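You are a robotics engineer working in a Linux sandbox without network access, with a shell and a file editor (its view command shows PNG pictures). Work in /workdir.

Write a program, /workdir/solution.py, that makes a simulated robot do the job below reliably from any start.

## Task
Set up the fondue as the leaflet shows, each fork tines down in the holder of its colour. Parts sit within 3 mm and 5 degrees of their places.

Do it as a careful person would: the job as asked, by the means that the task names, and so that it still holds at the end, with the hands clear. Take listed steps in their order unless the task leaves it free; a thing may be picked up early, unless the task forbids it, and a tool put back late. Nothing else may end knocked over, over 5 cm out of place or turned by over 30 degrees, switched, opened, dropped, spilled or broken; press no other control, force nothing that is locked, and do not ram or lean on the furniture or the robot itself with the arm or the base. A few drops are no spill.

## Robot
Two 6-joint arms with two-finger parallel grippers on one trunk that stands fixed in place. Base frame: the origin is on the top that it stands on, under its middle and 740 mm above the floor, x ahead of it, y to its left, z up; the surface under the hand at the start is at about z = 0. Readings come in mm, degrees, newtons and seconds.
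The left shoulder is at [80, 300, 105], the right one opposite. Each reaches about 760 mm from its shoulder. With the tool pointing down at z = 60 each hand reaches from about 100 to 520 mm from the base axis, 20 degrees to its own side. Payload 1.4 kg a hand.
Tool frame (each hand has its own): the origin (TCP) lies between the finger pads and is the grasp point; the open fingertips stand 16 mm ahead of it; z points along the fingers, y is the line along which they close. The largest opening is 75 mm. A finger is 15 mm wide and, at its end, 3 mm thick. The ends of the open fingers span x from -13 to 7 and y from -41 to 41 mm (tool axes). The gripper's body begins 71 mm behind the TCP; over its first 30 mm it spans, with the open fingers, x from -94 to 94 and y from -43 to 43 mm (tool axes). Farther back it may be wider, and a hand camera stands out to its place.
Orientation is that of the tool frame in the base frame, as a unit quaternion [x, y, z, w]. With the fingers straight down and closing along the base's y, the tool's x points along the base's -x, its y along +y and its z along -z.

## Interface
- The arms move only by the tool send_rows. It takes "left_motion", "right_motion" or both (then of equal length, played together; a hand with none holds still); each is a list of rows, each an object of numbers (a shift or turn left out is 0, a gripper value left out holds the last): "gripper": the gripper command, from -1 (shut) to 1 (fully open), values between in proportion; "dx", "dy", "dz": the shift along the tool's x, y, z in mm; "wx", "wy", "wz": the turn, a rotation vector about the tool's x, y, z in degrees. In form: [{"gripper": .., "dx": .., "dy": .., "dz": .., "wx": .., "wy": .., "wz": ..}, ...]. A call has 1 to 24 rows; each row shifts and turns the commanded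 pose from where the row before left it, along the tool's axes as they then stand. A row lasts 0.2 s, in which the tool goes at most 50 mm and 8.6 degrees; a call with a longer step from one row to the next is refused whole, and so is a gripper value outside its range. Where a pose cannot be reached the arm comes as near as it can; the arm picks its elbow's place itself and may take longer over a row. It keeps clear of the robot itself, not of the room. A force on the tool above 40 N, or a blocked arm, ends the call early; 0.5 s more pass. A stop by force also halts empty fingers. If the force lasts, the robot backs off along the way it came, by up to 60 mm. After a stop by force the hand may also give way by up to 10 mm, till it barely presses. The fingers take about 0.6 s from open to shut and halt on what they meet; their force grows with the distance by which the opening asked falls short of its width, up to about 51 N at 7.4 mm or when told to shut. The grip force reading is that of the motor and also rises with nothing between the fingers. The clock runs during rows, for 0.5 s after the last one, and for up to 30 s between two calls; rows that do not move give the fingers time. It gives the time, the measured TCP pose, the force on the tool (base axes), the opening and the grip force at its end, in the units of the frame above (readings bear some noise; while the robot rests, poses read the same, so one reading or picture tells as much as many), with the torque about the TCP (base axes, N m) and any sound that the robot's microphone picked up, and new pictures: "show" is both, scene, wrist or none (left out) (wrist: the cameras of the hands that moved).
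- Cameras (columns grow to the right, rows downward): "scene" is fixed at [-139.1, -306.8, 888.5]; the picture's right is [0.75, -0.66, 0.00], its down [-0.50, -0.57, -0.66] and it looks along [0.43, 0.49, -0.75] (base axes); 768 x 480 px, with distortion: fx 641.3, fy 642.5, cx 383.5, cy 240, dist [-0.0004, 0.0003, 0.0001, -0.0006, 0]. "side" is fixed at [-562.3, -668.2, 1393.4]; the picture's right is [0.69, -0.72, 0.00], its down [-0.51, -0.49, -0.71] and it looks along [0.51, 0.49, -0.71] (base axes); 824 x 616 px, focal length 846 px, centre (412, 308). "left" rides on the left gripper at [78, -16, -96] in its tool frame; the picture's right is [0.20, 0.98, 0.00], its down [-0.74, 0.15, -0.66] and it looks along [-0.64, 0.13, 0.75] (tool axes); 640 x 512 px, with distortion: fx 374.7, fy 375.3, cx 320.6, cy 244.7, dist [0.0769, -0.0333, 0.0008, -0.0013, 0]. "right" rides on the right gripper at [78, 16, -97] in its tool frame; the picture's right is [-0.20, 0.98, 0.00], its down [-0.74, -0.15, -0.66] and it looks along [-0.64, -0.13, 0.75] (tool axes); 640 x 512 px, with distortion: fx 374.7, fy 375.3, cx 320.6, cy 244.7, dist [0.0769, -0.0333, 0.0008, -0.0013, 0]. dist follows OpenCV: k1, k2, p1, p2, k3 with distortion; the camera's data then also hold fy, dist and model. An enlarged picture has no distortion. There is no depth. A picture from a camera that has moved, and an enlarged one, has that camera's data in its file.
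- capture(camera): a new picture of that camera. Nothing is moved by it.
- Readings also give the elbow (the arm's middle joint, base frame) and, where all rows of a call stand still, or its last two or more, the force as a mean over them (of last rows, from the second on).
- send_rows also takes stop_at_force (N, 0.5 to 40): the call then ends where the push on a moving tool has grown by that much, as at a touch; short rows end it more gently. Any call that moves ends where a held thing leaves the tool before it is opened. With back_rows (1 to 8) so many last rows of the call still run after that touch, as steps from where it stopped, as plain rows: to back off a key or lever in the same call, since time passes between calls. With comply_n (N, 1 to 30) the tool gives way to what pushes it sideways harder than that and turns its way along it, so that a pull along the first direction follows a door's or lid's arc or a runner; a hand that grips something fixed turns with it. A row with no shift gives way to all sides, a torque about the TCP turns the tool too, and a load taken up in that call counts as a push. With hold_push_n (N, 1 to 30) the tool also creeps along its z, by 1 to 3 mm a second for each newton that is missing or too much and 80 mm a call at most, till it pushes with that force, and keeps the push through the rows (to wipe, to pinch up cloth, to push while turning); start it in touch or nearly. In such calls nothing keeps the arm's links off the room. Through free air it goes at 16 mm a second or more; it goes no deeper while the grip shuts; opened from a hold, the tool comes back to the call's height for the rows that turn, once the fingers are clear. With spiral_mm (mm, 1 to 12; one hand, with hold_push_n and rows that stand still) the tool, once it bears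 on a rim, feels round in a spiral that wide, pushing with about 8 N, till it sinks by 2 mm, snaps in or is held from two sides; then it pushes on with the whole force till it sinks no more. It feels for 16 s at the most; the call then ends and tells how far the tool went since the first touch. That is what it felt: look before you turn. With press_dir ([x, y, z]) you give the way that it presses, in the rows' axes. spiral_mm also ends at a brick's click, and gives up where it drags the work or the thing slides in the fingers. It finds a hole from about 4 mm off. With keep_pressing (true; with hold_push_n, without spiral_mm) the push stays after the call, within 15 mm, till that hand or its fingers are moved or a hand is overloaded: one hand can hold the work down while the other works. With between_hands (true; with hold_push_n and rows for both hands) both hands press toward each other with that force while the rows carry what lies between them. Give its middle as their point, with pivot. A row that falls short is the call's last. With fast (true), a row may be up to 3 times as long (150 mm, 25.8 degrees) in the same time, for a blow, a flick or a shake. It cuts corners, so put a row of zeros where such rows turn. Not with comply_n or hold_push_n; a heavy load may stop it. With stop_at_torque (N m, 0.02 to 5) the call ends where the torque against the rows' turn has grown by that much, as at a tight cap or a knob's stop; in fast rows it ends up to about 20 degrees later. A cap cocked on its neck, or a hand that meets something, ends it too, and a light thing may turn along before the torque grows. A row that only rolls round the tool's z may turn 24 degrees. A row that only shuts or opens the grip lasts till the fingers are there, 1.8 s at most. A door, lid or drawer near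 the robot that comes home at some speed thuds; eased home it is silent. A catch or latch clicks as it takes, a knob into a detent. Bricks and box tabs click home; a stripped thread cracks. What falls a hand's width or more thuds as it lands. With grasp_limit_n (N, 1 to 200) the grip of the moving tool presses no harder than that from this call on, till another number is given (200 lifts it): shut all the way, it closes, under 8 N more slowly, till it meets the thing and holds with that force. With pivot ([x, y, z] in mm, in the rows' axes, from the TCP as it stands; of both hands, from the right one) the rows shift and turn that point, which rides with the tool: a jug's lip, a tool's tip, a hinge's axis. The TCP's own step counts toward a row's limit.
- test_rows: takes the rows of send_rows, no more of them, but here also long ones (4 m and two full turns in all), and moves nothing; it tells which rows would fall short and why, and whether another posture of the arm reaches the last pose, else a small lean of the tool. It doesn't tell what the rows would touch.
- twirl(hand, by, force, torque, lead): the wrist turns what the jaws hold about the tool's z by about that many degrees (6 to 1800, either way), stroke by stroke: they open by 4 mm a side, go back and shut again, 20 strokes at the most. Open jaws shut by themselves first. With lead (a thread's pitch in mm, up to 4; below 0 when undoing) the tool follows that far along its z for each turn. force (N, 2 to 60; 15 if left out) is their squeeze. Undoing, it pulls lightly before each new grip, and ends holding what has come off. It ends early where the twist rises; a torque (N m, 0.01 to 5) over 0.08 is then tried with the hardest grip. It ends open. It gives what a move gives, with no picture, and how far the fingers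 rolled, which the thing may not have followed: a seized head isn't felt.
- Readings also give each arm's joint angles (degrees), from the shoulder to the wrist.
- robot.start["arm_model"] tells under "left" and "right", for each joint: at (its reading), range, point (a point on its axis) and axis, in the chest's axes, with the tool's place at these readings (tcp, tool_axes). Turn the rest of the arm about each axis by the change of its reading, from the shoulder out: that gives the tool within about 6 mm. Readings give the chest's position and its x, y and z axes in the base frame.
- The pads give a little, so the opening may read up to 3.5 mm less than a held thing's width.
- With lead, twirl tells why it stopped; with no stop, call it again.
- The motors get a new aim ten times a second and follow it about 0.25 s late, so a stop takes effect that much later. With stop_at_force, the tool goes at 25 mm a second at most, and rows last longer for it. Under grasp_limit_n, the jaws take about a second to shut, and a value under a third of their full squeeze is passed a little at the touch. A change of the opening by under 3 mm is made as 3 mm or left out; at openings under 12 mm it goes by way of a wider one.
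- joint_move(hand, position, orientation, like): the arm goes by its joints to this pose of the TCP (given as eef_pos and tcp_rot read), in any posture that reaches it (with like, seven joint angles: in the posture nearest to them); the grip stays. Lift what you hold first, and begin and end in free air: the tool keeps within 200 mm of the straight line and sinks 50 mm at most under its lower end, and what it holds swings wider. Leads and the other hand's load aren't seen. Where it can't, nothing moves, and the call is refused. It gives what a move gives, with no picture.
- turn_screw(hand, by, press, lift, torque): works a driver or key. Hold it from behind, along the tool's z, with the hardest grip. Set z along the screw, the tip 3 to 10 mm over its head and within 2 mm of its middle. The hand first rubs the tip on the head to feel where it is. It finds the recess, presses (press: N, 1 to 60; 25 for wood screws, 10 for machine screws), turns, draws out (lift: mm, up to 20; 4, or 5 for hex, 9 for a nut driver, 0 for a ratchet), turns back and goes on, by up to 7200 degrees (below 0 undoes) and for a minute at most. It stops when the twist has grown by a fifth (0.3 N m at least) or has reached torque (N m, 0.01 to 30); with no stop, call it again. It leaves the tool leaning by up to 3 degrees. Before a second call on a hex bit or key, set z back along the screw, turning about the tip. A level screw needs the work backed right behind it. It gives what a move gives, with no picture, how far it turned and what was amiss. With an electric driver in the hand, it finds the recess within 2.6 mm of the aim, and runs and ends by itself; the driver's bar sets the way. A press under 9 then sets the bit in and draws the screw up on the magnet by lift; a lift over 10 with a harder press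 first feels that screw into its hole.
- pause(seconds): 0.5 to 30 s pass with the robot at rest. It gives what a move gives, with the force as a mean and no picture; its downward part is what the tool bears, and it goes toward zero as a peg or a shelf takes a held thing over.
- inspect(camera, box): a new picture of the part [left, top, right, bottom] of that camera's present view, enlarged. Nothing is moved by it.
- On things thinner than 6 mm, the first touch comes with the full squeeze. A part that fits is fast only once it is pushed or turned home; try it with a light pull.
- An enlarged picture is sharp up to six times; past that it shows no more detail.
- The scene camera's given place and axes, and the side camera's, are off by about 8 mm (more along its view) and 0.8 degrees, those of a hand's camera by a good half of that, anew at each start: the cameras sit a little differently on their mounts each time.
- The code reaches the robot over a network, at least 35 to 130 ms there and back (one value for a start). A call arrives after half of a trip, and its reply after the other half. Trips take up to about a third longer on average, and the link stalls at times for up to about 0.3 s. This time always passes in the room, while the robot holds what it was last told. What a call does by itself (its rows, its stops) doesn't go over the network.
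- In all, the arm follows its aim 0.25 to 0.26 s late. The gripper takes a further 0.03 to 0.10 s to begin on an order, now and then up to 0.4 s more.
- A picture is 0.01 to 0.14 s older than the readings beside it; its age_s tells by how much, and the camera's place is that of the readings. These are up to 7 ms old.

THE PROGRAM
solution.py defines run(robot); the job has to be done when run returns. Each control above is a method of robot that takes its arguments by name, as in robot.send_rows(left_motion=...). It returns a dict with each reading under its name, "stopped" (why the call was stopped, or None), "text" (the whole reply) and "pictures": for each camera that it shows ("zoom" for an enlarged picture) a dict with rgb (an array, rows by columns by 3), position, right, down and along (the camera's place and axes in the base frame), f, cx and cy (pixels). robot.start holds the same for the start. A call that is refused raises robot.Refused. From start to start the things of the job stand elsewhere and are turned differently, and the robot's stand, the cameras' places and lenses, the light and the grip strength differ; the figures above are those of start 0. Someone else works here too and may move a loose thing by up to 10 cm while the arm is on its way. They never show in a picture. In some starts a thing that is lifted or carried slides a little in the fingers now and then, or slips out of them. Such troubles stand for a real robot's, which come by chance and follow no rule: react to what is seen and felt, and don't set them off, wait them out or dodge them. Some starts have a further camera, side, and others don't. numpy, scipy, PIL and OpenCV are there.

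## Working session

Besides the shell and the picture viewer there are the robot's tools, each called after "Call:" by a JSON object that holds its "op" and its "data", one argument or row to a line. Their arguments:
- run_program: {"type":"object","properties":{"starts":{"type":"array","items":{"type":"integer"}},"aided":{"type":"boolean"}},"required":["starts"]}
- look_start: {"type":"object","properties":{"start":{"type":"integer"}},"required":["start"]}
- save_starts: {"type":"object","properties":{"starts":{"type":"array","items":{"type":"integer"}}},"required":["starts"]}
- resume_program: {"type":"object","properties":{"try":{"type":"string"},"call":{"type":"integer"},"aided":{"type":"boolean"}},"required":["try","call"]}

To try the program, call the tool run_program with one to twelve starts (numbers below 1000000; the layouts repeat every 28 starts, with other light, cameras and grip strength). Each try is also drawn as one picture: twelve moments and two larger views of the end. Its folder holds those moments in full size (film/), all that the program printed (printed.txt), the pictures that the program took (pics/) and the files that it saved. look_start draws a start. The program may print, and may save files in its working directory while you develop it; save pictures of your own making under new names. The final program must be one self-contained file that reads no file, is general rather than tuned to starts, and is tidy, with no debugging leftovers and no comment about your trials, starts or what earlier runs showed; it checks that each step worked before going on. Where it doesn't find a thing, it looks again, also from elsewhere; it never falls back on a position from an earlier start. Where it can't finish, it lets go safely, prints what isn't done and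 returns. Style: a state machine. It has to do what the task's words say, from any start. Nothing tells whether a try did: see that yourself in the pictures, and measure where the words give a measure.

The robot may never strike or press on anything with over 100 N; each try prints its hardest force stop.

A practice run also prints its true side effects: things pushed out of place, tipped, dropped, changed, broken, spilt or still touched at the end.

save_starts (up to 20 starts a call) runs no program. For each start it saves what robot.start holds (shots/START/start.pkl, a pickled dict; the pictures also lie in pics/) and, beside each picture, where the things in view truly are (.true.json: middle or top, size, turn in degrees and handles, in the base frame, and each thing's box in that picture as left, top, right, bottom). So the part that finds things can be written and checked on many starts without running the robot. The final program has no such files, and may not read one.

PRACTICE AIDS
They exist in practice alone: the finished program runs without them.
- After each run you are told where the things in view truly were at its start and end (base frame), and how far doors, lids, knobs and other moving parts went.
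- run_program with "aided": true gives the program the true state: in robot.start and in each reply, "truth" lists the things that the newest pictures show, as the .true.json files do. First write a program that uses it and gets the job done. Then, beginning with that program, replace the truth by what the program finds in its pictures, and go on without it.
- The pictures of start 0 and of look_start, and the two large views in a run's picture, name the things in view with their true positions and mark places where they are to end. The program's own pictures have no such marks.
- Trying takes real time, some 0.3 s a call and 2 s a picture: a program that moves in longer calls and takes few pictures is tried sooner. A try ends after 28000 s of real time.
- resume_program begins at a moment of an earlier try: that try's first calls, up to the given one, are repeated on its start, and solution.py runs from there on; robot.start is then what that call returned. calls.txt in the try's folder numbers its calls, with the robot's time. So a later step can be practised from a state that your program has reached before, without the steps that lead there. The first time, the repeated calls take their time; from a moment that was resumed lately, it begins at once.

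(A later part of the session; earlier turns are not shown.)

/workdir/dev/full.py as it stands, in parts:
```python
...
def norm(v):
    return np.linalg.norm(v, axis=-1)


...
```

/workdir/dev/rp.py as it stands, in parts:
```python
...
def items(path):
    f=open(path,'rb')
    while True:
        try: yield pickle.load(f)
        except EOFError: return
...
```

Call:
{"op": "run_program", "data": {
  "starts": [380,381,382,383,384,385,386,387,400,401,402,403]
}}

```text
start 380: the program ran to its end; ended at 1011 s after 759 calls; force stops 0; side effects: none; picture: runs/025_start380/film.png
truly, at the start (base frame, mm): fondue slate middle [447.0, 227.0, 34.0], turned -90.0 degrees; blue fondue fork middle [412.0, 9.0, 15.0], turned 35.0 degrees; yellow fondue fork middle [353.0, -33.0, 15.0], turned 35.0 degrees; green fondue fork middle [441.0, 30.0, 15.0], turned 35.0 degrees; white fondue fork middle [383.0, -12.0, 15.0], turned 35.0 degrees; fondue burner middle [284.0, 159.0, 16.0], turned -106.0 degrees; flame ring middle [291.0, 332.0, 6.0], turned -141.0 degrees; pot stand middle [482.0, 440.0, 36.0], turned -68.0 degrees; fondue pot middle [594.0, -58.0, 28.0], turned -94.0 degrees; splash guard middle [522.0, -188.0, 12.0], turned -90.0 degrees; fondue lid middle [241.0, -158.0, 15.0], turned 102.0 degrees; new cone middle [288.0, -286.0, 17.0], turned -90.0 degrees; crank nut middle [236.0, -406.0, 125.0], turned -90.0 degrees; bridge bar middle [236.0, -406.0, 93.0], turned -90.0 degrees; leaflet middle [447.0, -496.0, 133.0], turned -110.0 degrees; coffee mill middle [236.0, -406.0, 63.0], turned -90.0 degrees
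truly, at the end (base frame, mm): fondue slate middle [447.0, 227.0, 34.0], turned -90.0 degrees; blue fondue fork middle [387.0, 142.0, 92.0], turned 150.0 degrees; yellow fondue fork middle [428.0, 141.0, 92.0], turned -166.0 degrees; green fondue fork middle [465.0, 141.0, 92.0], turned 170.0 degrees; white fondue fork middle [504.0, 141.0, 92.0], turned 179.0 degrees; fondue burner middle [447.0, 252.0, 30.0], turned -29.0 degrees; flame ring middle [447.0, 252.0, 43.0], turned 0.0 degrees; pot stand middle [447.0, 252.0, 50.0], turned -90.0 degrees; fondue pot middle [448.0, 252.0, 106.0], turned 90.0 degrees; splash guard middle [448.0, 252.0, 139.0], turned 121.0 degrees; fondue lid middle [448.0, 252.0, 161.0], turned 163.0 degrees; crank nut middle [236.0, -406.0, 125.0], turned -90.0 degrees; bridge bar middle [236.0, -406.0, 93.0], turned -90.0 degrees; coffee mill middle [236.0, -406.0, 63.0], turned -90.0 degrees; new cone middle [288.0, -286.0, 17.0], turned -90.0 degrees; leaflet middle [447.0, -496.0, 133.0], turned -110.0 degrees
Setback in pick: the flame ring is not where it was
The fondue is set up.

start 381: the program ran to its end; ended at 960 s after 715 calls; force stops 0; side effects: none; picture: runs/025_start381/film.png
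truly, at the start (base frame, mm): fondue slate middle [421.0, 215.0, 34.0], turned -100.0 degrees; blue fondue fork middle [448.0, -1.0, 15.0], turned 0.0 degrees; yellow fondue fork middle [376.0, -1.0, 15.0], turned 0.0 degrees; green fondue fork middle [484.0, -1.0, 15.0], turned 0.0 degrees; white fondue fork middle [412.0, -1.0, 15.0], turned 0.0 degrees; fondue burner middle [264.0, 414.0, 16.0], turned -30.0 degrees; flame ring middle [369.0, 490.0, 6.0], turned -24.0 degrees; pot stand middle [527.0, 432.0, 36.0], turned -76.0 degrees; fondue pot middle [602.0, -53.0, 28.0], turned -90.0 degrees; splash guard middle [515.0, -182.0, 12.0], turned -88.0 degrees; fondue lid middle [391.0, -141.0, 15.0], turned -174.0 degrees; new cone middle [288.0, -286.0, 17.0], turned -90.0 degrees; crank nut middle [236.0, -406.0, 125.0], turned -90.0 degrees; bridge bar middle [236.0, -406.0, 93.0], turned -90.0 degrees; leaflet middle [444.0, -496.0, 133.0], turned -109.0 degrees; coffee mill middle [236.0, -406.0, 63.0], turned -90.0 degrees
truly, at the end (base frame, mm): fondue slate middle [421.0, 215.0, 34.0], turned -100.0 degrees; blue fondue fork middle [353.0, 141.0, 93.0], turned -128.0 degrees; yellow fondue fork middle [391.0, 134.0, 92.0], turned -152.0 degrees; green fondue fork middle [427.0, 127.0, 92.0], turned -152.0 degrees; white fondue fork middle [463.0, 120.0, 93.0], turned -168.0 degrees; fondue burner middle [426.0, 239.0, 30.0], turned 140.0 degrees; flame ring middle [426.0, 239.0, 43.0], turned 169.0 degrees; pot stand middle [426.0, 239.0, 50.0], turned 139.0 degrees; fondue pot middle [427.0, 239.0, 106.0], turned 80.0 degrees; splash guard middle [427.0, 239.0, 139.0], turned 109.0 degrees; fondue lid middle [427.0, 239.0, 161.0], turned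 -96.0 degrees; crank nut middle [236.0, -406.0, 125.0], turned -90.0 degrees; mill crank middle [196.0, -406.0, 121.0], turned -180.0 degrees; bridge bar middle [236.0, -406.0, 93.0], turned -90.0 degrees; coffee mill middle [236.0, -406.0, 63.0], turned -90.0 degrees; new cone middle [288.0, -286.0, 17.0], turned -90.0 degrees
The fondue is set up.

start 382: the program ran to its end; ended at 1053 s after 765 calls; force stops 0; side effects: none; picture: runs/025_start382/film.png
truly, at the start (base frame, mm): fondue slate middle [340.0, 247.0, 34.0], turned 81.0 degrees; blue fondue fork middle [351.0, -13.0, 15.0], turned 7.0 degrees; yellow fondue fork middle [280.0, -22.0, 15.0], turned 7.0 degrees; green fondue fork middle [387.0, -9.0, 15.0], turned 7.0 degrees; white fondue fork middle [315.0, -18.0, 15.0], turned 7.0 degrees; fondue burner middle [237.0, 508.0, 16.0], turned -56.0 degrees; flame ring middle [355.0, 420.0, 6.0], turned -38.0 degrees; pot stand middle [537.0, 427.0, 36.0], turned -70.0 degrees; fondue pot middle [591.0, -64.0, 28.0], turned -90.0 degrees; splash guard middle [522.0, -188.0, 12.0], turned -90.0 degrees; fondue lid middle [312.0, -192.0, 15.0], turned -43.0 degrees; new cone middle [288.0, -286.0, 17.0], turned -90.0 degrees; crank nut middle [236.0, -406.0, 125.0], turned -90.0 degrees; bridge bar middle [236.0, -406.0, 93.0], turned -90.0 degrees; leaflet middle [444.0, -496.0, 133.0], turned -109.0 degrees; coffee mill middle [236.0, -406.0, 63.0], turned -90.0 degrees
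truly, at the end (base frame, mm): fondue slate middle [340.0, 247.0, 34.0], turned 81.0 degrees; blue fondue fork middle [411.0, 322.0, 93.0], turned -24.0 degrees; yellow fondue fork middle [373.0, 328.0, 92.0], turned -27.0 degrees; green fondue fork middle [330.0, 333.0, 92.0], turned 58.0 degrees; white fondue fork middle [295.0, 334.0, 93.0], turned -178.0 degrees; fondue burner middle [337.0, 222.0, 30.0], turned -137.0 degrees; flame ring middle [337.0, 222.0, 43.0], turned -54.0 degrees; pot stand middle [337.0, 222.0, 50.0], turned -39.0 degrees; fondue pot middle [337.0, 221.0, 106.0], turned -99.0 degrees; splash guard middle [337.0, 221.0, 139.0], turned -171.0 degrees; fondue lid middle [338.0, 221.0, 161.0], turned 9.0 degrees; crank nut middle [236.0, -406.0, 125.0], turned -90.0 degrees; mill crank middle [196.0, -406.0, 121.0], turned -180.0 degrees; bridge bar middle [236.0, -406.0, 93.0], turned -90.0 degrees; coffee mill middle [236.0, -406.0, 63.0], turned -90.0 degrees; new cone middle [288.0, -286.0, 17.0], turned -90.0 degrees
Setback in pick: stopped in row 7 (left hand): the held thing left the tool; the commanded pose is now the measured one
Setback in pick: the splash guard is not where it was
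The fondue is set up.

start 383: the program ran to its end; ended at 1043 s after 764 calls; force stops 0; side effects: none; picture: runs/025_start383/film.png
truly, at the start (base frame, mm): fondue slate middle [397.0, 227.0, 34.0], turned -90.0 degrees; blue fondue fork middle [404.0, -1.0, 15.0], turned -11.0 degrees; yellow fondue fork middle [333.0, 13.0, 15.0], turned -11.0 degrees; green fondue fork middle [439.0, -8.0, 15.0], turned -11.0 degrees; white fondue fork middle [368.0, 6.0, 15.0], turned -11.0 degrees; fondue burner middle [233.0, 520.0, 16.0], turned -95.0 degrees; flame ring middle [334.0, 414.0, 6.0], turned 111.0 degrees; pot stand middle [487.0, 427.0, 36.0], turned -70.0 degrees; fondue pot middle [552.0, -53.0, 28.0], turned -90.0 degrees; splash guard middle [514.0, -185.0, 12.0], turned -3.0 degrees; fondue lid middle [205.0, -18.0, 15.0], turned 3.0 degrees; new cone middle [238.0, -286.0, 17.0], turned -90.0 degrees; leaflet middle [646.0, 235.0, 133.0], turned -109.0 degrees; fork rest middle [386.0, -4.0, 6.0], turned -101.0 degrees; leaflet middle [394.0, -496.0, 133.0], turned -109.0 degrees; crank nut middle [186.0, -406.0, 125.0], turned -90.0 degrees
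truly, at the end (base frame, mm): fondue slate middle [397.0, 227.0, 34.0], turned -90.0 degrees; blue fondue fork middle [335.0, 145.0, 92.0], turned 99.0 degrees; yellow fondue fork middle [380.0, 142.0, 93.0], turned -127.0 degrees; green fondue fork middle [412.0, 142.0, 92.0], turned 141.0 degrees; white fondue fork middle [457.0, 144.0, 93.0], turned -93.0 degrees; fondue burner middle [396.0, 252.0, 30.0], turned 114.0 degrees; flame ring middle [396.0, 252.0, 43.0], turned 45.0 degrees; pot stand middle [397.0, 253.0, 50.0], turned -90.0 degrees; fondue pot middle [397.0, 252.0, 106.0], turned -90.0 degrees; splash guard middle [397.0, 252.0, 139.0], turned 24.0 degrees; fondue lid middle [398.0, 253.0, 161.0], turned 92.0 degrees; crank nut middle [186.0, -406.0, 125.0], turned -90.0 degrees; bridge bar middle [186.0, -406.0, 93.0], turned -90.0 degrees; mill crank middle [146.0, -406.0, 121.0], turned -180.0 degrees; leaflet middle [394.0, -496.0, 133.0], turned -109.0 degrees; new cone middle [238.0, -286.0, 17.0], turned -90.0 degrees
The fondue is set up.

start 384: the program ran to its end; ended at 935 s after 704 calls; force stops 0; side effects: none; picture: runs/025_start384/film.png
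truly, at the start (base frame, mm): fondue slate middle [397.0, 227.0, 34.0], turned -90.0 degrees; blue fondue fork middle [400.0, -21.0, 15.0], turned 8.0 degrees; yellow fondue fork middle [329.0, -31.0, 15.0], turned 8.0 degrees; green fondue fork middle [436.0, -16.0, 15.0], turned 8.0 degrees; white fondue fork middle [364.0, -26.0, 15.0], turned 8.0 degrees; fondue burner middle [303.0, 392.0, 16.0], turned -59.0 degrees; flame ring middle [178.0, 454.0, 6.0], turned 96.0 degrees; pot stand middle [468.0, 441.0, 36.0], turned -88.0 degrees; fondue pot middle [552.0, -53.0, 28.0], turned -90.0 degrees; splash guard middle [499.0, -183.0, 12.0], turned 177.0 degrees; fondue lid middle [181.0, -22.0, 15.0], turned 54.0 degrees; new cone middle [238.0, -286.0, 17.0], turned -90.0 degrees; fork rest middle [384.0, -30.0, 6.0], turned -82.0 degrees; leaflet middle [644.0, 232.0, 133.0], turned -109.0 degrees; crank nut middle [186.0, -406.0, 125.0], turned -90.0 degrees; leaflet middle [394.0, -496.0, 133.0], turned -109.0 degrees
truly, at the end (base frame, mm): fondue slate middle [397.0, 227.0, 34.0], turned -90.0 degrees; blue fondue fork middle [338.0, 141.0, 92.0], turned 158.0 degrees; yellow fondue fork middle [379.0, 141.0, 93.0], turned -142.0 degrees; green fondue fork middle [413.0, 142.0, 93.0], turned 168.0 degrees; white fondue fork middle [456.0, 148.0, 93.0], turned -40.0 degrees; fondue burner middle [397.0, 251.0, 30.0], turned -104.0 degrees; flame ring middle [397.0, 251.0, 43.0], turned -45.0 degrees; pot stand middle [397.0, 253.0, 50.0], turned -90.0 degrees; fondue pot middle [398.0, 253.0, 106.0], turned -90.0 degrees; splash guard middle [398.0, 253.0, 139.0], turned 1.0 degrees; fondue lid middle [398.0, 252.0, 161.0], turned 143.0 degrees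; crank nut middle [186.0, -406.0, 125.0], turned -90.0 degrees; bridge bar middle [186.0, -406.0, 93.0], turned -90.0 degrees; mill crank middle [146.0, -406.0, 121.0], turned -180.0 degrees; leaflet middle [394.0, -496.0, 133.0], turned -109.0 degrees; new cone middle [238.0, -286.0, 17.0], turned -90.0 degrees
Setback in place: the yellow fork does not go down
The fondue is set up.

start 385: the program ran to its end; ended at 1201 s after 846 calls; force stops 0; side effects: none; picture: runs/025_start385/film.png
truly, at the start (base frame, mm): fondue slate middle [369.0, 206.0, 34.0], turned 22.0 degrees; blue fondue fork middle [458.0, -11.0, 15.0], turned 6.0 degrees; yellow fondue fork middle [386.0, -19.0, 15.0], turned 6.0 degrees; green fondue fork middle [493.0, -7.0, 15.0], turned 6.0 degrees; white fondue fork middle [422.0, -15.0, 15.0], turned 6.0 degrees; fondue burner middle [295.0, 386.0, 16.0], turned -41.0 degrees; flame ring middle [265.0, 493.0, 6.0], turned -135.0 degrees; pot stand middle [502.0, 428.0, 36.0], turned -61.0 degrees; fondue pot middle [602.0, -53.0, 28.0], turned -90.0 degrees; splash guard middle [541.0, -186.0, 12.0], turned -93.0 degrees; fondue lid middle [364.0, -163.0, 15.0], turned -63.0 degrees; new cone middle [288.0, -286.0, 17.0], turned -90.0 degrees; crank nut middle [236.0, -406.0, 125.0], turned -90.0 degrees; bridge bar middle [236.0, -406.0, 93.0], turned -90.0 degrees; leaflet middle [447.0, -497.0, 133.0], turned -110.0 degrees; coffee mill middle [236.0, -406.0, 63.0], turned -90.0 degrees
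truly, at the end (base frame, mm): fondue slate middle [369.0, 206.0, 34.0], turned 22.0 degrees; blue fondue fork middle [467.0, 179.0, 93.0], turned -173.0 degrees; yellow fondue fork middle [456.0, 217.0, 93.0], turned -106.0 degrees; green fondue fork middle [442.0, 253.0, 93.0], turned -76.0 degrees; white fondue fork middle [426.0, 292.0, 93.0], turned -16.0 degrees; fondue burner middle [346.0, 197.0, 30.0], turned -94.0 degrees; flame ring middle [346.0, 197.0, 43.0], turned -158.0 degrees; pot stand middle [346.0, 197.0, 50.0], turned -98.0 degrees; fondue pot middle [347.0, 196.0, 106.0], turned 21.0 degrees; splash guard middle [347.0, 196.0, 139.0], turned 97.0 degrees; fondue lid middle [347.0, 197.0, 161.0], turned -26.0 degrees; crank nut middle [236.0, -406.0, 125.0], turned -90.0 degrees; mill crank middle [196.0, -406.0, 121.0], turned -180.0 degrees; bridge bar middle [236.0, -406.0, 93.0], turned -90.0 degrees; coffee mill middle [236.0, -406.0, 63.0], turned -90.0 degrees; new cone middle [288.0, -286.0, 17.0], turned -90.0 degrees
Setback in place: the flame ring or its seat is not where it was
Setback in check: the pot does not sit right
Setback in place: stopped in row 5 (left hand): the held thing left the tool; the commanded pose is now the measured one
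The fondue is set up.

start 386: the program ran to its end; ended at 1062 s after 768 calls; force stops 0; side effects: none; picture: runs/025_start386/film.png
truly, at the start (base frame, mm): fondue slate middle [312.0, 213.0, 34.0], turned 21.0 degrees; blue fondue fork middle [404.0, -6.0, 15.0], turned 5.0 degrees; yellow fondue fork middle [333.0, -12.0, 15.0], turned 5.0 degrees; green fondue fork middle [440.0, -3.0, 15.0], turned 5.0 degrees; white fondue fork middle [369.0, -9.0, 15.0], turned 5.0 degrees; fondue burner middle [294.0, 384.0, 16.0], turned -92.0 degrees; flame ring middle [207.0, 433.0, 6.0], turned -34.0 degrees; pot stand middle [488.0, 432.0, 36.0], turned -80.0 degrees; fondue pot middle [552.0, -53.0, 28.0], turned -90.0 degrees; splash guard middle [476.0, -184.0, 12.0], turned -84.0 degrees; fondue lid middle [251.0, -137.0, 15.0], turned 107.0 degrees; new cone middle [238.0, -286.0, 17.0], turned -90.0 degrees; fork rest middle [388.0, -14.0, 6.0], turned -85.0 degrees; leaflet middle [644.0, 232.0, 133.0], turned -109.0 degrees; crank nut middle [186.0, -406.0, 125.0], turned -90.0 degrees; bridge bar middle [186.0, -406.0, 93.0], turned -90.0 degrees
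truly, at the end (base frame, mm): fondue slate middle [312.0, 213.0, 34.0], turned 21.0 degrees; blue fondue fork middle [410.0, 185.0, 93.0], turned -173.0 degrees; yellow fondue fork middle [397.0, 229.0, 93.0], turned 27.0 degrees; green fondue fork middle [386.0, 261.0, 92.0], turned -76.0 degrees; white fondue fork middle [372.0, 296.0, 93.0], turned -76.0 degrees; fondue burner middle [289.0, 204.0, 30.0], turned -161.0 degrees; flame ring middle [289.0, 204.0, 43.0], turned -114.0 degrees; pot stand middle [289.0, 205.0, 50.0], turned -99.0 degrees; fondue pot middle [290.0, 205.0, 106.0], turned 21.0 degrees; splash guard middle [290.0, 205.0, 139.0], turned -17.0 degrees; fondue lid middle [290.0, 205.0, 161.0], turned 160.0 degrees; crank nut middle [186.0, -406.0, 125.0], turned -90.0 degrees; bridge bar middle [186.0, -406.0, 93.0], turned -90.0 degrees; mill crank middle [146.0, -406.0, 121.0], turned -180.0 degrees; leaflet middle [394.0, -496.0, 133.0], turned -109.0 degrees; coffee mill middle [186.0, -406.0, 63.0], turned -90.0 degrees
Setback in place: the pot is not in its seat
Setback in place: the pot is not in its seat
Setback in place: the splash guard is not in its seat
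The fondue is set up.

start 387: the program ran to its end; ended at 943 s after 703 calls; force stops 0; side effects: none; picture: runs/025_start387/film.png
truly, at the start (base frame, mm): fondue slate middle [397.0, 227.0, 34.0], turned -90.0 degrees; blue fondue fork middle [398.0, 7.0, 15.0], turned 4.0 degrees; yellow fondue fork middle [326.0, 2.0, 15.0], turned 4.0 degrees; green fondue fork middle [434.0, 9.0, 15.0], turned 4.0 degrees; white fondue fork middle [362.0, 4.0, 15.0], turned 4.0 degrees; fondue burner middle [246.0, 214.0, 16.0], turned -172.0 degrees; flame ring middle [279.0, 525.0, 6.0], turned -65.0 degrees; pot stand middle [419.0, 435.0, 36.0], turned -76.0 degrees; fondue pot middle [552.0, -53.0, 28.0], turned -90.0 degrees; splash guard middle [343.0, -178.0, 12.0], turned -78.0 degrees; fondue lid middle [133.0, 7.0, 15.0], turned 123.0 degrees; new cone middle [238.0, -286.0, 17.0], turned -90.0 degrees; leaflet middle [644.0, 232.0, 133.0], turned -109.0 degrees; fork rest middle [382.0, -1.0, 6.0], turned -86.0 degrees; crank nut middle [186.0, -406.0, 125.0], turned -90.0 degrees; leaflet middle [394.0, -496.0, 133.0], turned -109.0 degrees
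truly, at the end (base frame, mm): fondue slate middle [397.0, 227.0, 34.0], turned -90.0 degrees; blue fondue fork middle [342.0, 142.0, 93.0], turned -127.0 degrees; yellow fondue fork middle [378.0, 141.0, 93.0], turned -170.0 degrees; green fondue fork middle [416.0, 142.0, 93.0], turned -157.0 degrees; white fondue fork middle [457.0, 146.0, 92.0], turned -78.0 degrees; fondue burner middle [397.0, 253.0, 30.0], turned -97.0 degrees; flame ring middle [397.0, 252.0, 43.0], turned 135.0 degrees; pot stand middle [397.0, 252.0, 50.0], turned -90.0 degrees; fondue pot middle [398.0, 253.0, 106.0], turned -90.0 degrees; splash guard middle [398.0, 253.0, 139.0], turned 25.0 degrees; fondue lid middle [398.0, 252.0, 161.0], turned -103.0 degrees; crank nut middle [186.0, -406.0, 125.0], turned -90.0 degrees; bridge bar middle [186.0, -406.0, 93.0], turned -90.0 degrees; mill crank middle [146.0, -406.0, 121.0], turned -180.0 degrees; leaflet middle [394.0, -496.0, 133.0], turned -109.0 degrees; new cone middle [238.0, -286.0, 17.0], turned -90.0 degrees
Setback in pick: stopped in row 7 (left hand): the held thing left the tool; the commanded pose is now the measured one
The fondue is set up.

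start 400: the program ran to its end; ended at 937 s after 682 calls; force stops 0; side effects: none; picture: runs/025_start400/film.png
truly, at the start (base frame, mm): fondue slate middle [286.0, 222.0, 34.0], turned -95.0 degrees; blue fondue fork middle [373.0, 0.0, 15.0], turned -11.0 degrees; yellow fondue fork middle [302.0, 14.0, 15.0], turned -11.0 degrees; green fondue fork middle [408.0, -7.0, 15.0], turned -11.0 degrees; white fondue fork middle [338.0, 7.0, 15.0], turned -11.0 degrees; fondue burner middle [271.0, 393.0, 16.0], turned -29.0 degrees; flame ring middle [265.0, 497.0, 6.0], turned 156.0 degrees; pot stand middle [477.0, 428.0, 36.0], turned -76.0 degrees; fondue pot middle [552.0, -53.0, 28.0], turned -90.0 degrees; splash guard middle [494.0, -185.0, 12.0], turned -93.0 degrees; fondue lid middle [220.0, -120.0, 15.0], turned -9.0 degrees; new cone middle [238.0, -286.0, 17.0], turned -90.0 degrees; leaflet middle [644.0, 232.0, 133.0], turned -109.0 degrees; fork rest middle [355.0, -3.0, 6.0], turned -101.0 degrees; crank nut middle [186.0, -406.0, 125.0], turned -90.0 degrees; leaflet middle [394.0, -496.0, 133.0], turned -109.0 degrees
truly, at the end (base frame, mm): fondue slate middle [286.0, 222.0, 34.0], turned -95.0 degrees; blue fondue fork middle [225.0, 142.0, 93.0], turned -131.0 degrees; yellow fondue fork middle [263.0, 138.0, 93.0], turned -120.0 degrees; green fondue fork middle [300.0, 135.0, 93.0], turned -147.0 degrees; white fondue fork middle [339.0, 135.0, 93.0], turned -87.0 degrees; fondue burner middle [289.0, 246.0, 30.0], turned -79.0 degrees; flame ring middle [289.0, 246.0, 43.0], turned 40.0 degrees; pot stand middle [288.0, 246.0, 50.0], turned 145.0 degrees; fondue pot middle [289.0, 246.0, 106.0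], turned -95.0 degrees; splash guard middle [289.0, 246.0, 139.0], turned 113.0 degrees; fondue lid middle [289.0, 247.0, 161.0], turned 76.0 degrees; crank nut middle [186.0, -406.0, 125.0], turned -90.0 degrees; bridge bar middle [186.0, -406.0, 93.0], turned -90.0 degrees; mill crank middle [146.0, -406.0, 121.0], turned -180.0 degrees; leaflet middle [394.0, -496.0, 133.0], turned -109.0 degrees; coffee mill middle [186.0, -406.0, 63.0], turned -90.0 degrees
The fondue is set up.

start 401: the program ran to its end; ended at 1179 s after 847 calls; force stops 0; side effects: none; picture: runs/025_start401/film.png
truly, at the start (base frame, mm): fondue slate middle [447.0, 227.0, 34.0], turned -90.0 degrees; blue fondue fork middle [438.0, 13.0, 15.0], turned -2.0 degrees; yellow fondue fork middle [367.0, 16.0, 15.0], turned -2.0 degrees; green fondue fork middle [474.0, 12.0, 15.0], turned -2.0 degrees; white fondue fork middle [403.0, 15.0, 15.0], turned -2.0 degrees; fondue burner middle [284.0, 255.0, 16.0], turned 81.0 degrees; flame ring middle [316.0, 362.0, 6.0], turned -88.0 degrees; pot stand middle [526.0, 438.0, 36.0], turned -79.0 degrees; fondue pot middle [602.0, -59.0, 28.0], turned -90.0 degrees; splash guard middle [536.0, -188.0, 12.0], turned -93.0 degrees; fondue lid middle [236.0, -146.0, 15.0], turned 180.0 degrees; new cone middle [288.0, -286.0, 17.0], turned -90.0 degrees; crank nut middle [236.0, -406.0, 125.0], turned -90.0 degrees; bridge bar middle [236.0, -406.0, 93.0], turned -90.0 degrees; leaflet middle [449.0, -496.0, 133.0], turned -110.0 degrees; coffee mill middle [236.0, -406.0, 63.0], turned -90.0 degrees
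truly, at the end (base frame, mm): fondue slate middle [447.0, 227.0, 34.0], turned -90.0 degrees; blue fondue fork middle [393.0, 143.0, 93.0], turned -127.0 degrees; yellow fondue fork middle [431.0, 146.0, 93.0], turned -68.0 degrees; green fondue fork middle [466.0, 141.0, 92.0], turned -163.0 degrees; white fondue fork middle [501.0, 142.0, 93.0], turned 142.0 degrees; fondue burner middle [447.0, 252.0, 30.0], turned 157.0 degrees; flame ring middle [447.0, 252.0, 43.0], turned -135.0 degrees; pot stand middle [447.0, 252.0, 50.0], turned -90.0 degrees; fondue pot middle [447.0, 251.0, 106.0], turned -91.0 degrees; splash guard middle [447.0, 251.0, 139.0], turned 133.0 degrees; fondue lid middle [447.0, 251.0, 161.0], turned -104.0 degrees; crank nut middle [236.0, -406.0, 125.0], turned -90.0 degrees; mill crank middle [196.0, -406.0, 121.0], turned -180.0 degrees; bridge bar middle [236.0, -406.0, 93.0], turned -90.0 degrees; coffee mill middle [236.0, -406.0, 63.0], turned -90.0 degrees; new cone middle [288.0, -286.0, 17.0], turned -90.0 degrees
Setback in set_down: the white fork is not in its seat
The fondue is set up.

start 402: the program ran to its end; ended at 1027 s after 669 calls; force stops 0; side effects: none; picture: runs/025_start402/film.png
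truly, at the start (base frame, mm): fondue slate middle [497.0, 477.0, 34.0], turned -90.0 degrees; blue fondue fork middle [479.0, 240.0, 15.0], turned -1.0 degrees; yellow fondue fork middle [407.0, 241.0, 15.0], turned -1.0 degrees; green fondue fork middle [515.0, 240.0, 15.0], turned -1.0 degrees; white fondue fork middle [443.0, 241.0, 15.0], turned -1.0 degrees; fondue burner middle [350.0, 655.0, 16.0], turned -24.0 degrees; flame ring middle [330.0, 484.0, 6.0], turned -60.0 degrees; pot stand middle [561.0, 676.0, 36.0], turned -102.0 degrees; fondue pot middle [645.0, 160.0, 28.0], turned -99.0 degrees; splash guard middle [466.0, 76.0, 12.0], turned 166.0 degrees; fondue lid middle [326.0, 358.0, 15.0], turned 171.0 degrees; leaflet middle [494.0, -246.0, 133.0], turned -109.0 degrees; crank nut middle [286.0, -156.0, 125.0], turned -90.0 degrees; bridge bar middle [286.0, -156.0, 93.0], turned -90.0 degrees; coffee mill middle [286.0, -156.0, 63.0], turned -90.0 degrees; mill crank middle [246.0, -156.0, 121.0], turned -180.0 degrees
truly, at the end (base frame, mm): fondue slate middle [497.0, 477.0, 34.0], turned -90.0 degrees; blue fondue fork middle [437.0, 392.0, 93.0], turned 168.0 degrees; yellow fondue fork middle [478.0, 391.0, 93.0], turned -172.0 degrees; green fondue fork middle [515.0, 391.0, 92.0], turned 172.0 degrees; white fondue fork middle [554.0, 391.0, 93.0], turned -172.0 degrees; fondue burner middle [497.0, 503.0, 30.0], turned -39.0 degrees; flame ring middle [498.0, 503.0, 43.0], turned -90.0 degrees; pot stand middle [497.0, 503.0, 50.0], turned -90.0 degrees; fondue pot middle [497.0, 503.0, 106.0], turned -91.0 degrees; splash guard middle [497.0, 503.0, 139.0], turned -148.0 degrees; fondue lid middle [498.0, 503.0, 161.0],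 turned 128.0 degrees; crank nut middle [286.0, -156.0, 125.0], turned -90.0 degrees; mill crank middle [246.0, -156.0, 121.0], turned -180.0 degrees; bridge bar middle [286.0, -156.0, 93.0], turned -90.0 degrees; yellow tray middle [248.0, -326.0, 11.0], turned -90.0 degrees; leaflet middle [494.0, -246.0, 133.0], turned -109.0 degrees
Setback in place: the stand does not go down
The fondue is set up.

start 403: the program ran to its end; ended at 1006 s after 742 calls; force stops 0; side effects: none; picture: runs/025_start403/film.png
truly, at the start (base frame, mm): fondue slate middle [350.0, 200.0, 34.0], turned -8.0 degrees; blue fondue fork middle [302.0, -2.0, 15.0], turned 31.0 degrees; yellow fondue fork middle [241.0, -39.0, 15.0], turned 31.0 degrees; green fondue fork middle [333.0, 17.0, 15.0], turned 31.0 degrees; white fondue fork middle [272.0, -21.0, 15.0], turned 31.0 degrees; fondue burner middle [328.0, 392.0, 16.0], turned 68.0 degrees; flame ring middle [357.0, 488.0, 6.0], turned -10.0 degrees; pot stand middle [479.0, 401.0, 36.0], turned -83.0 degrees; fondue pot middle [550.0, -61.0, 28.0], turned -90.0 degrees; splash guard middle [472.0, -188.0, 12.0], turned -90.0 degrees; fondue lid middle [353.0, -186.0, 15.0], turned 2.0 degrees; new cone middle [238.0, -286.0, 17.0], turned -90.0 degrees; leaflet middle [644.0, 232.0, 133.0], turned -109.0 degrees; fork rest middle [291.0, -16.0, 6.0], turned -59.0 degrees; crank nut middle [186.0, -406.0, 125.0], turned -90.0 degrees; leaflet middle [394.0, -496.0, 133.0], turned -109.0 degrees
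truly, at the end (base frame, mm): fondue slate middle [350.0, 200.0, 34.0], turned -8.0 degrees; blue fondue fork middle [424.0, 129.0, 93.0], turned -180.0 degrees; yellow fondue fork middle [432.0, 172.0, 93.0], turned -54.0 degrees; green fondue fork middle [437.0, 206.0, 93.0], turned -113.0 degrees; white fondue fork middle [440.0, 242.0, 92.0], turned -171.0 degrees; fondue burner middle [326.0, 203.0, 30.0], turned 16.0 degrees; flame ring middle [326.0, 203.0, 43.0], turned -52.0 degrees; pot stand middle [326.0, 203.0, 50.0], turned -128.0 degrees; fondue pot middle [325.0, 203.0, 106.0], turned -7.0 degrees; splash guard middle [325.0, 203.0, 139.0], turned 82.0 degrees; fondue lid middle [326.0, 203.0, 161.0], turned 9.0 degrees; crank nut middle [186.0, -406.0, 125.0], turned -90.0 degrees; bridge bar middle [186.0, -406.0, 93.0], turned -90.0 degrees; mill crank middle [146.0, -406.0, 121.0], turned -180.0 degrees; leaflet middle [394.0, -496.0, 133.0], turned -109.0 degrees; new cone middle [238.0, -286.0, 17.0], turned -90.0 degrees
The fondue is set up.
```

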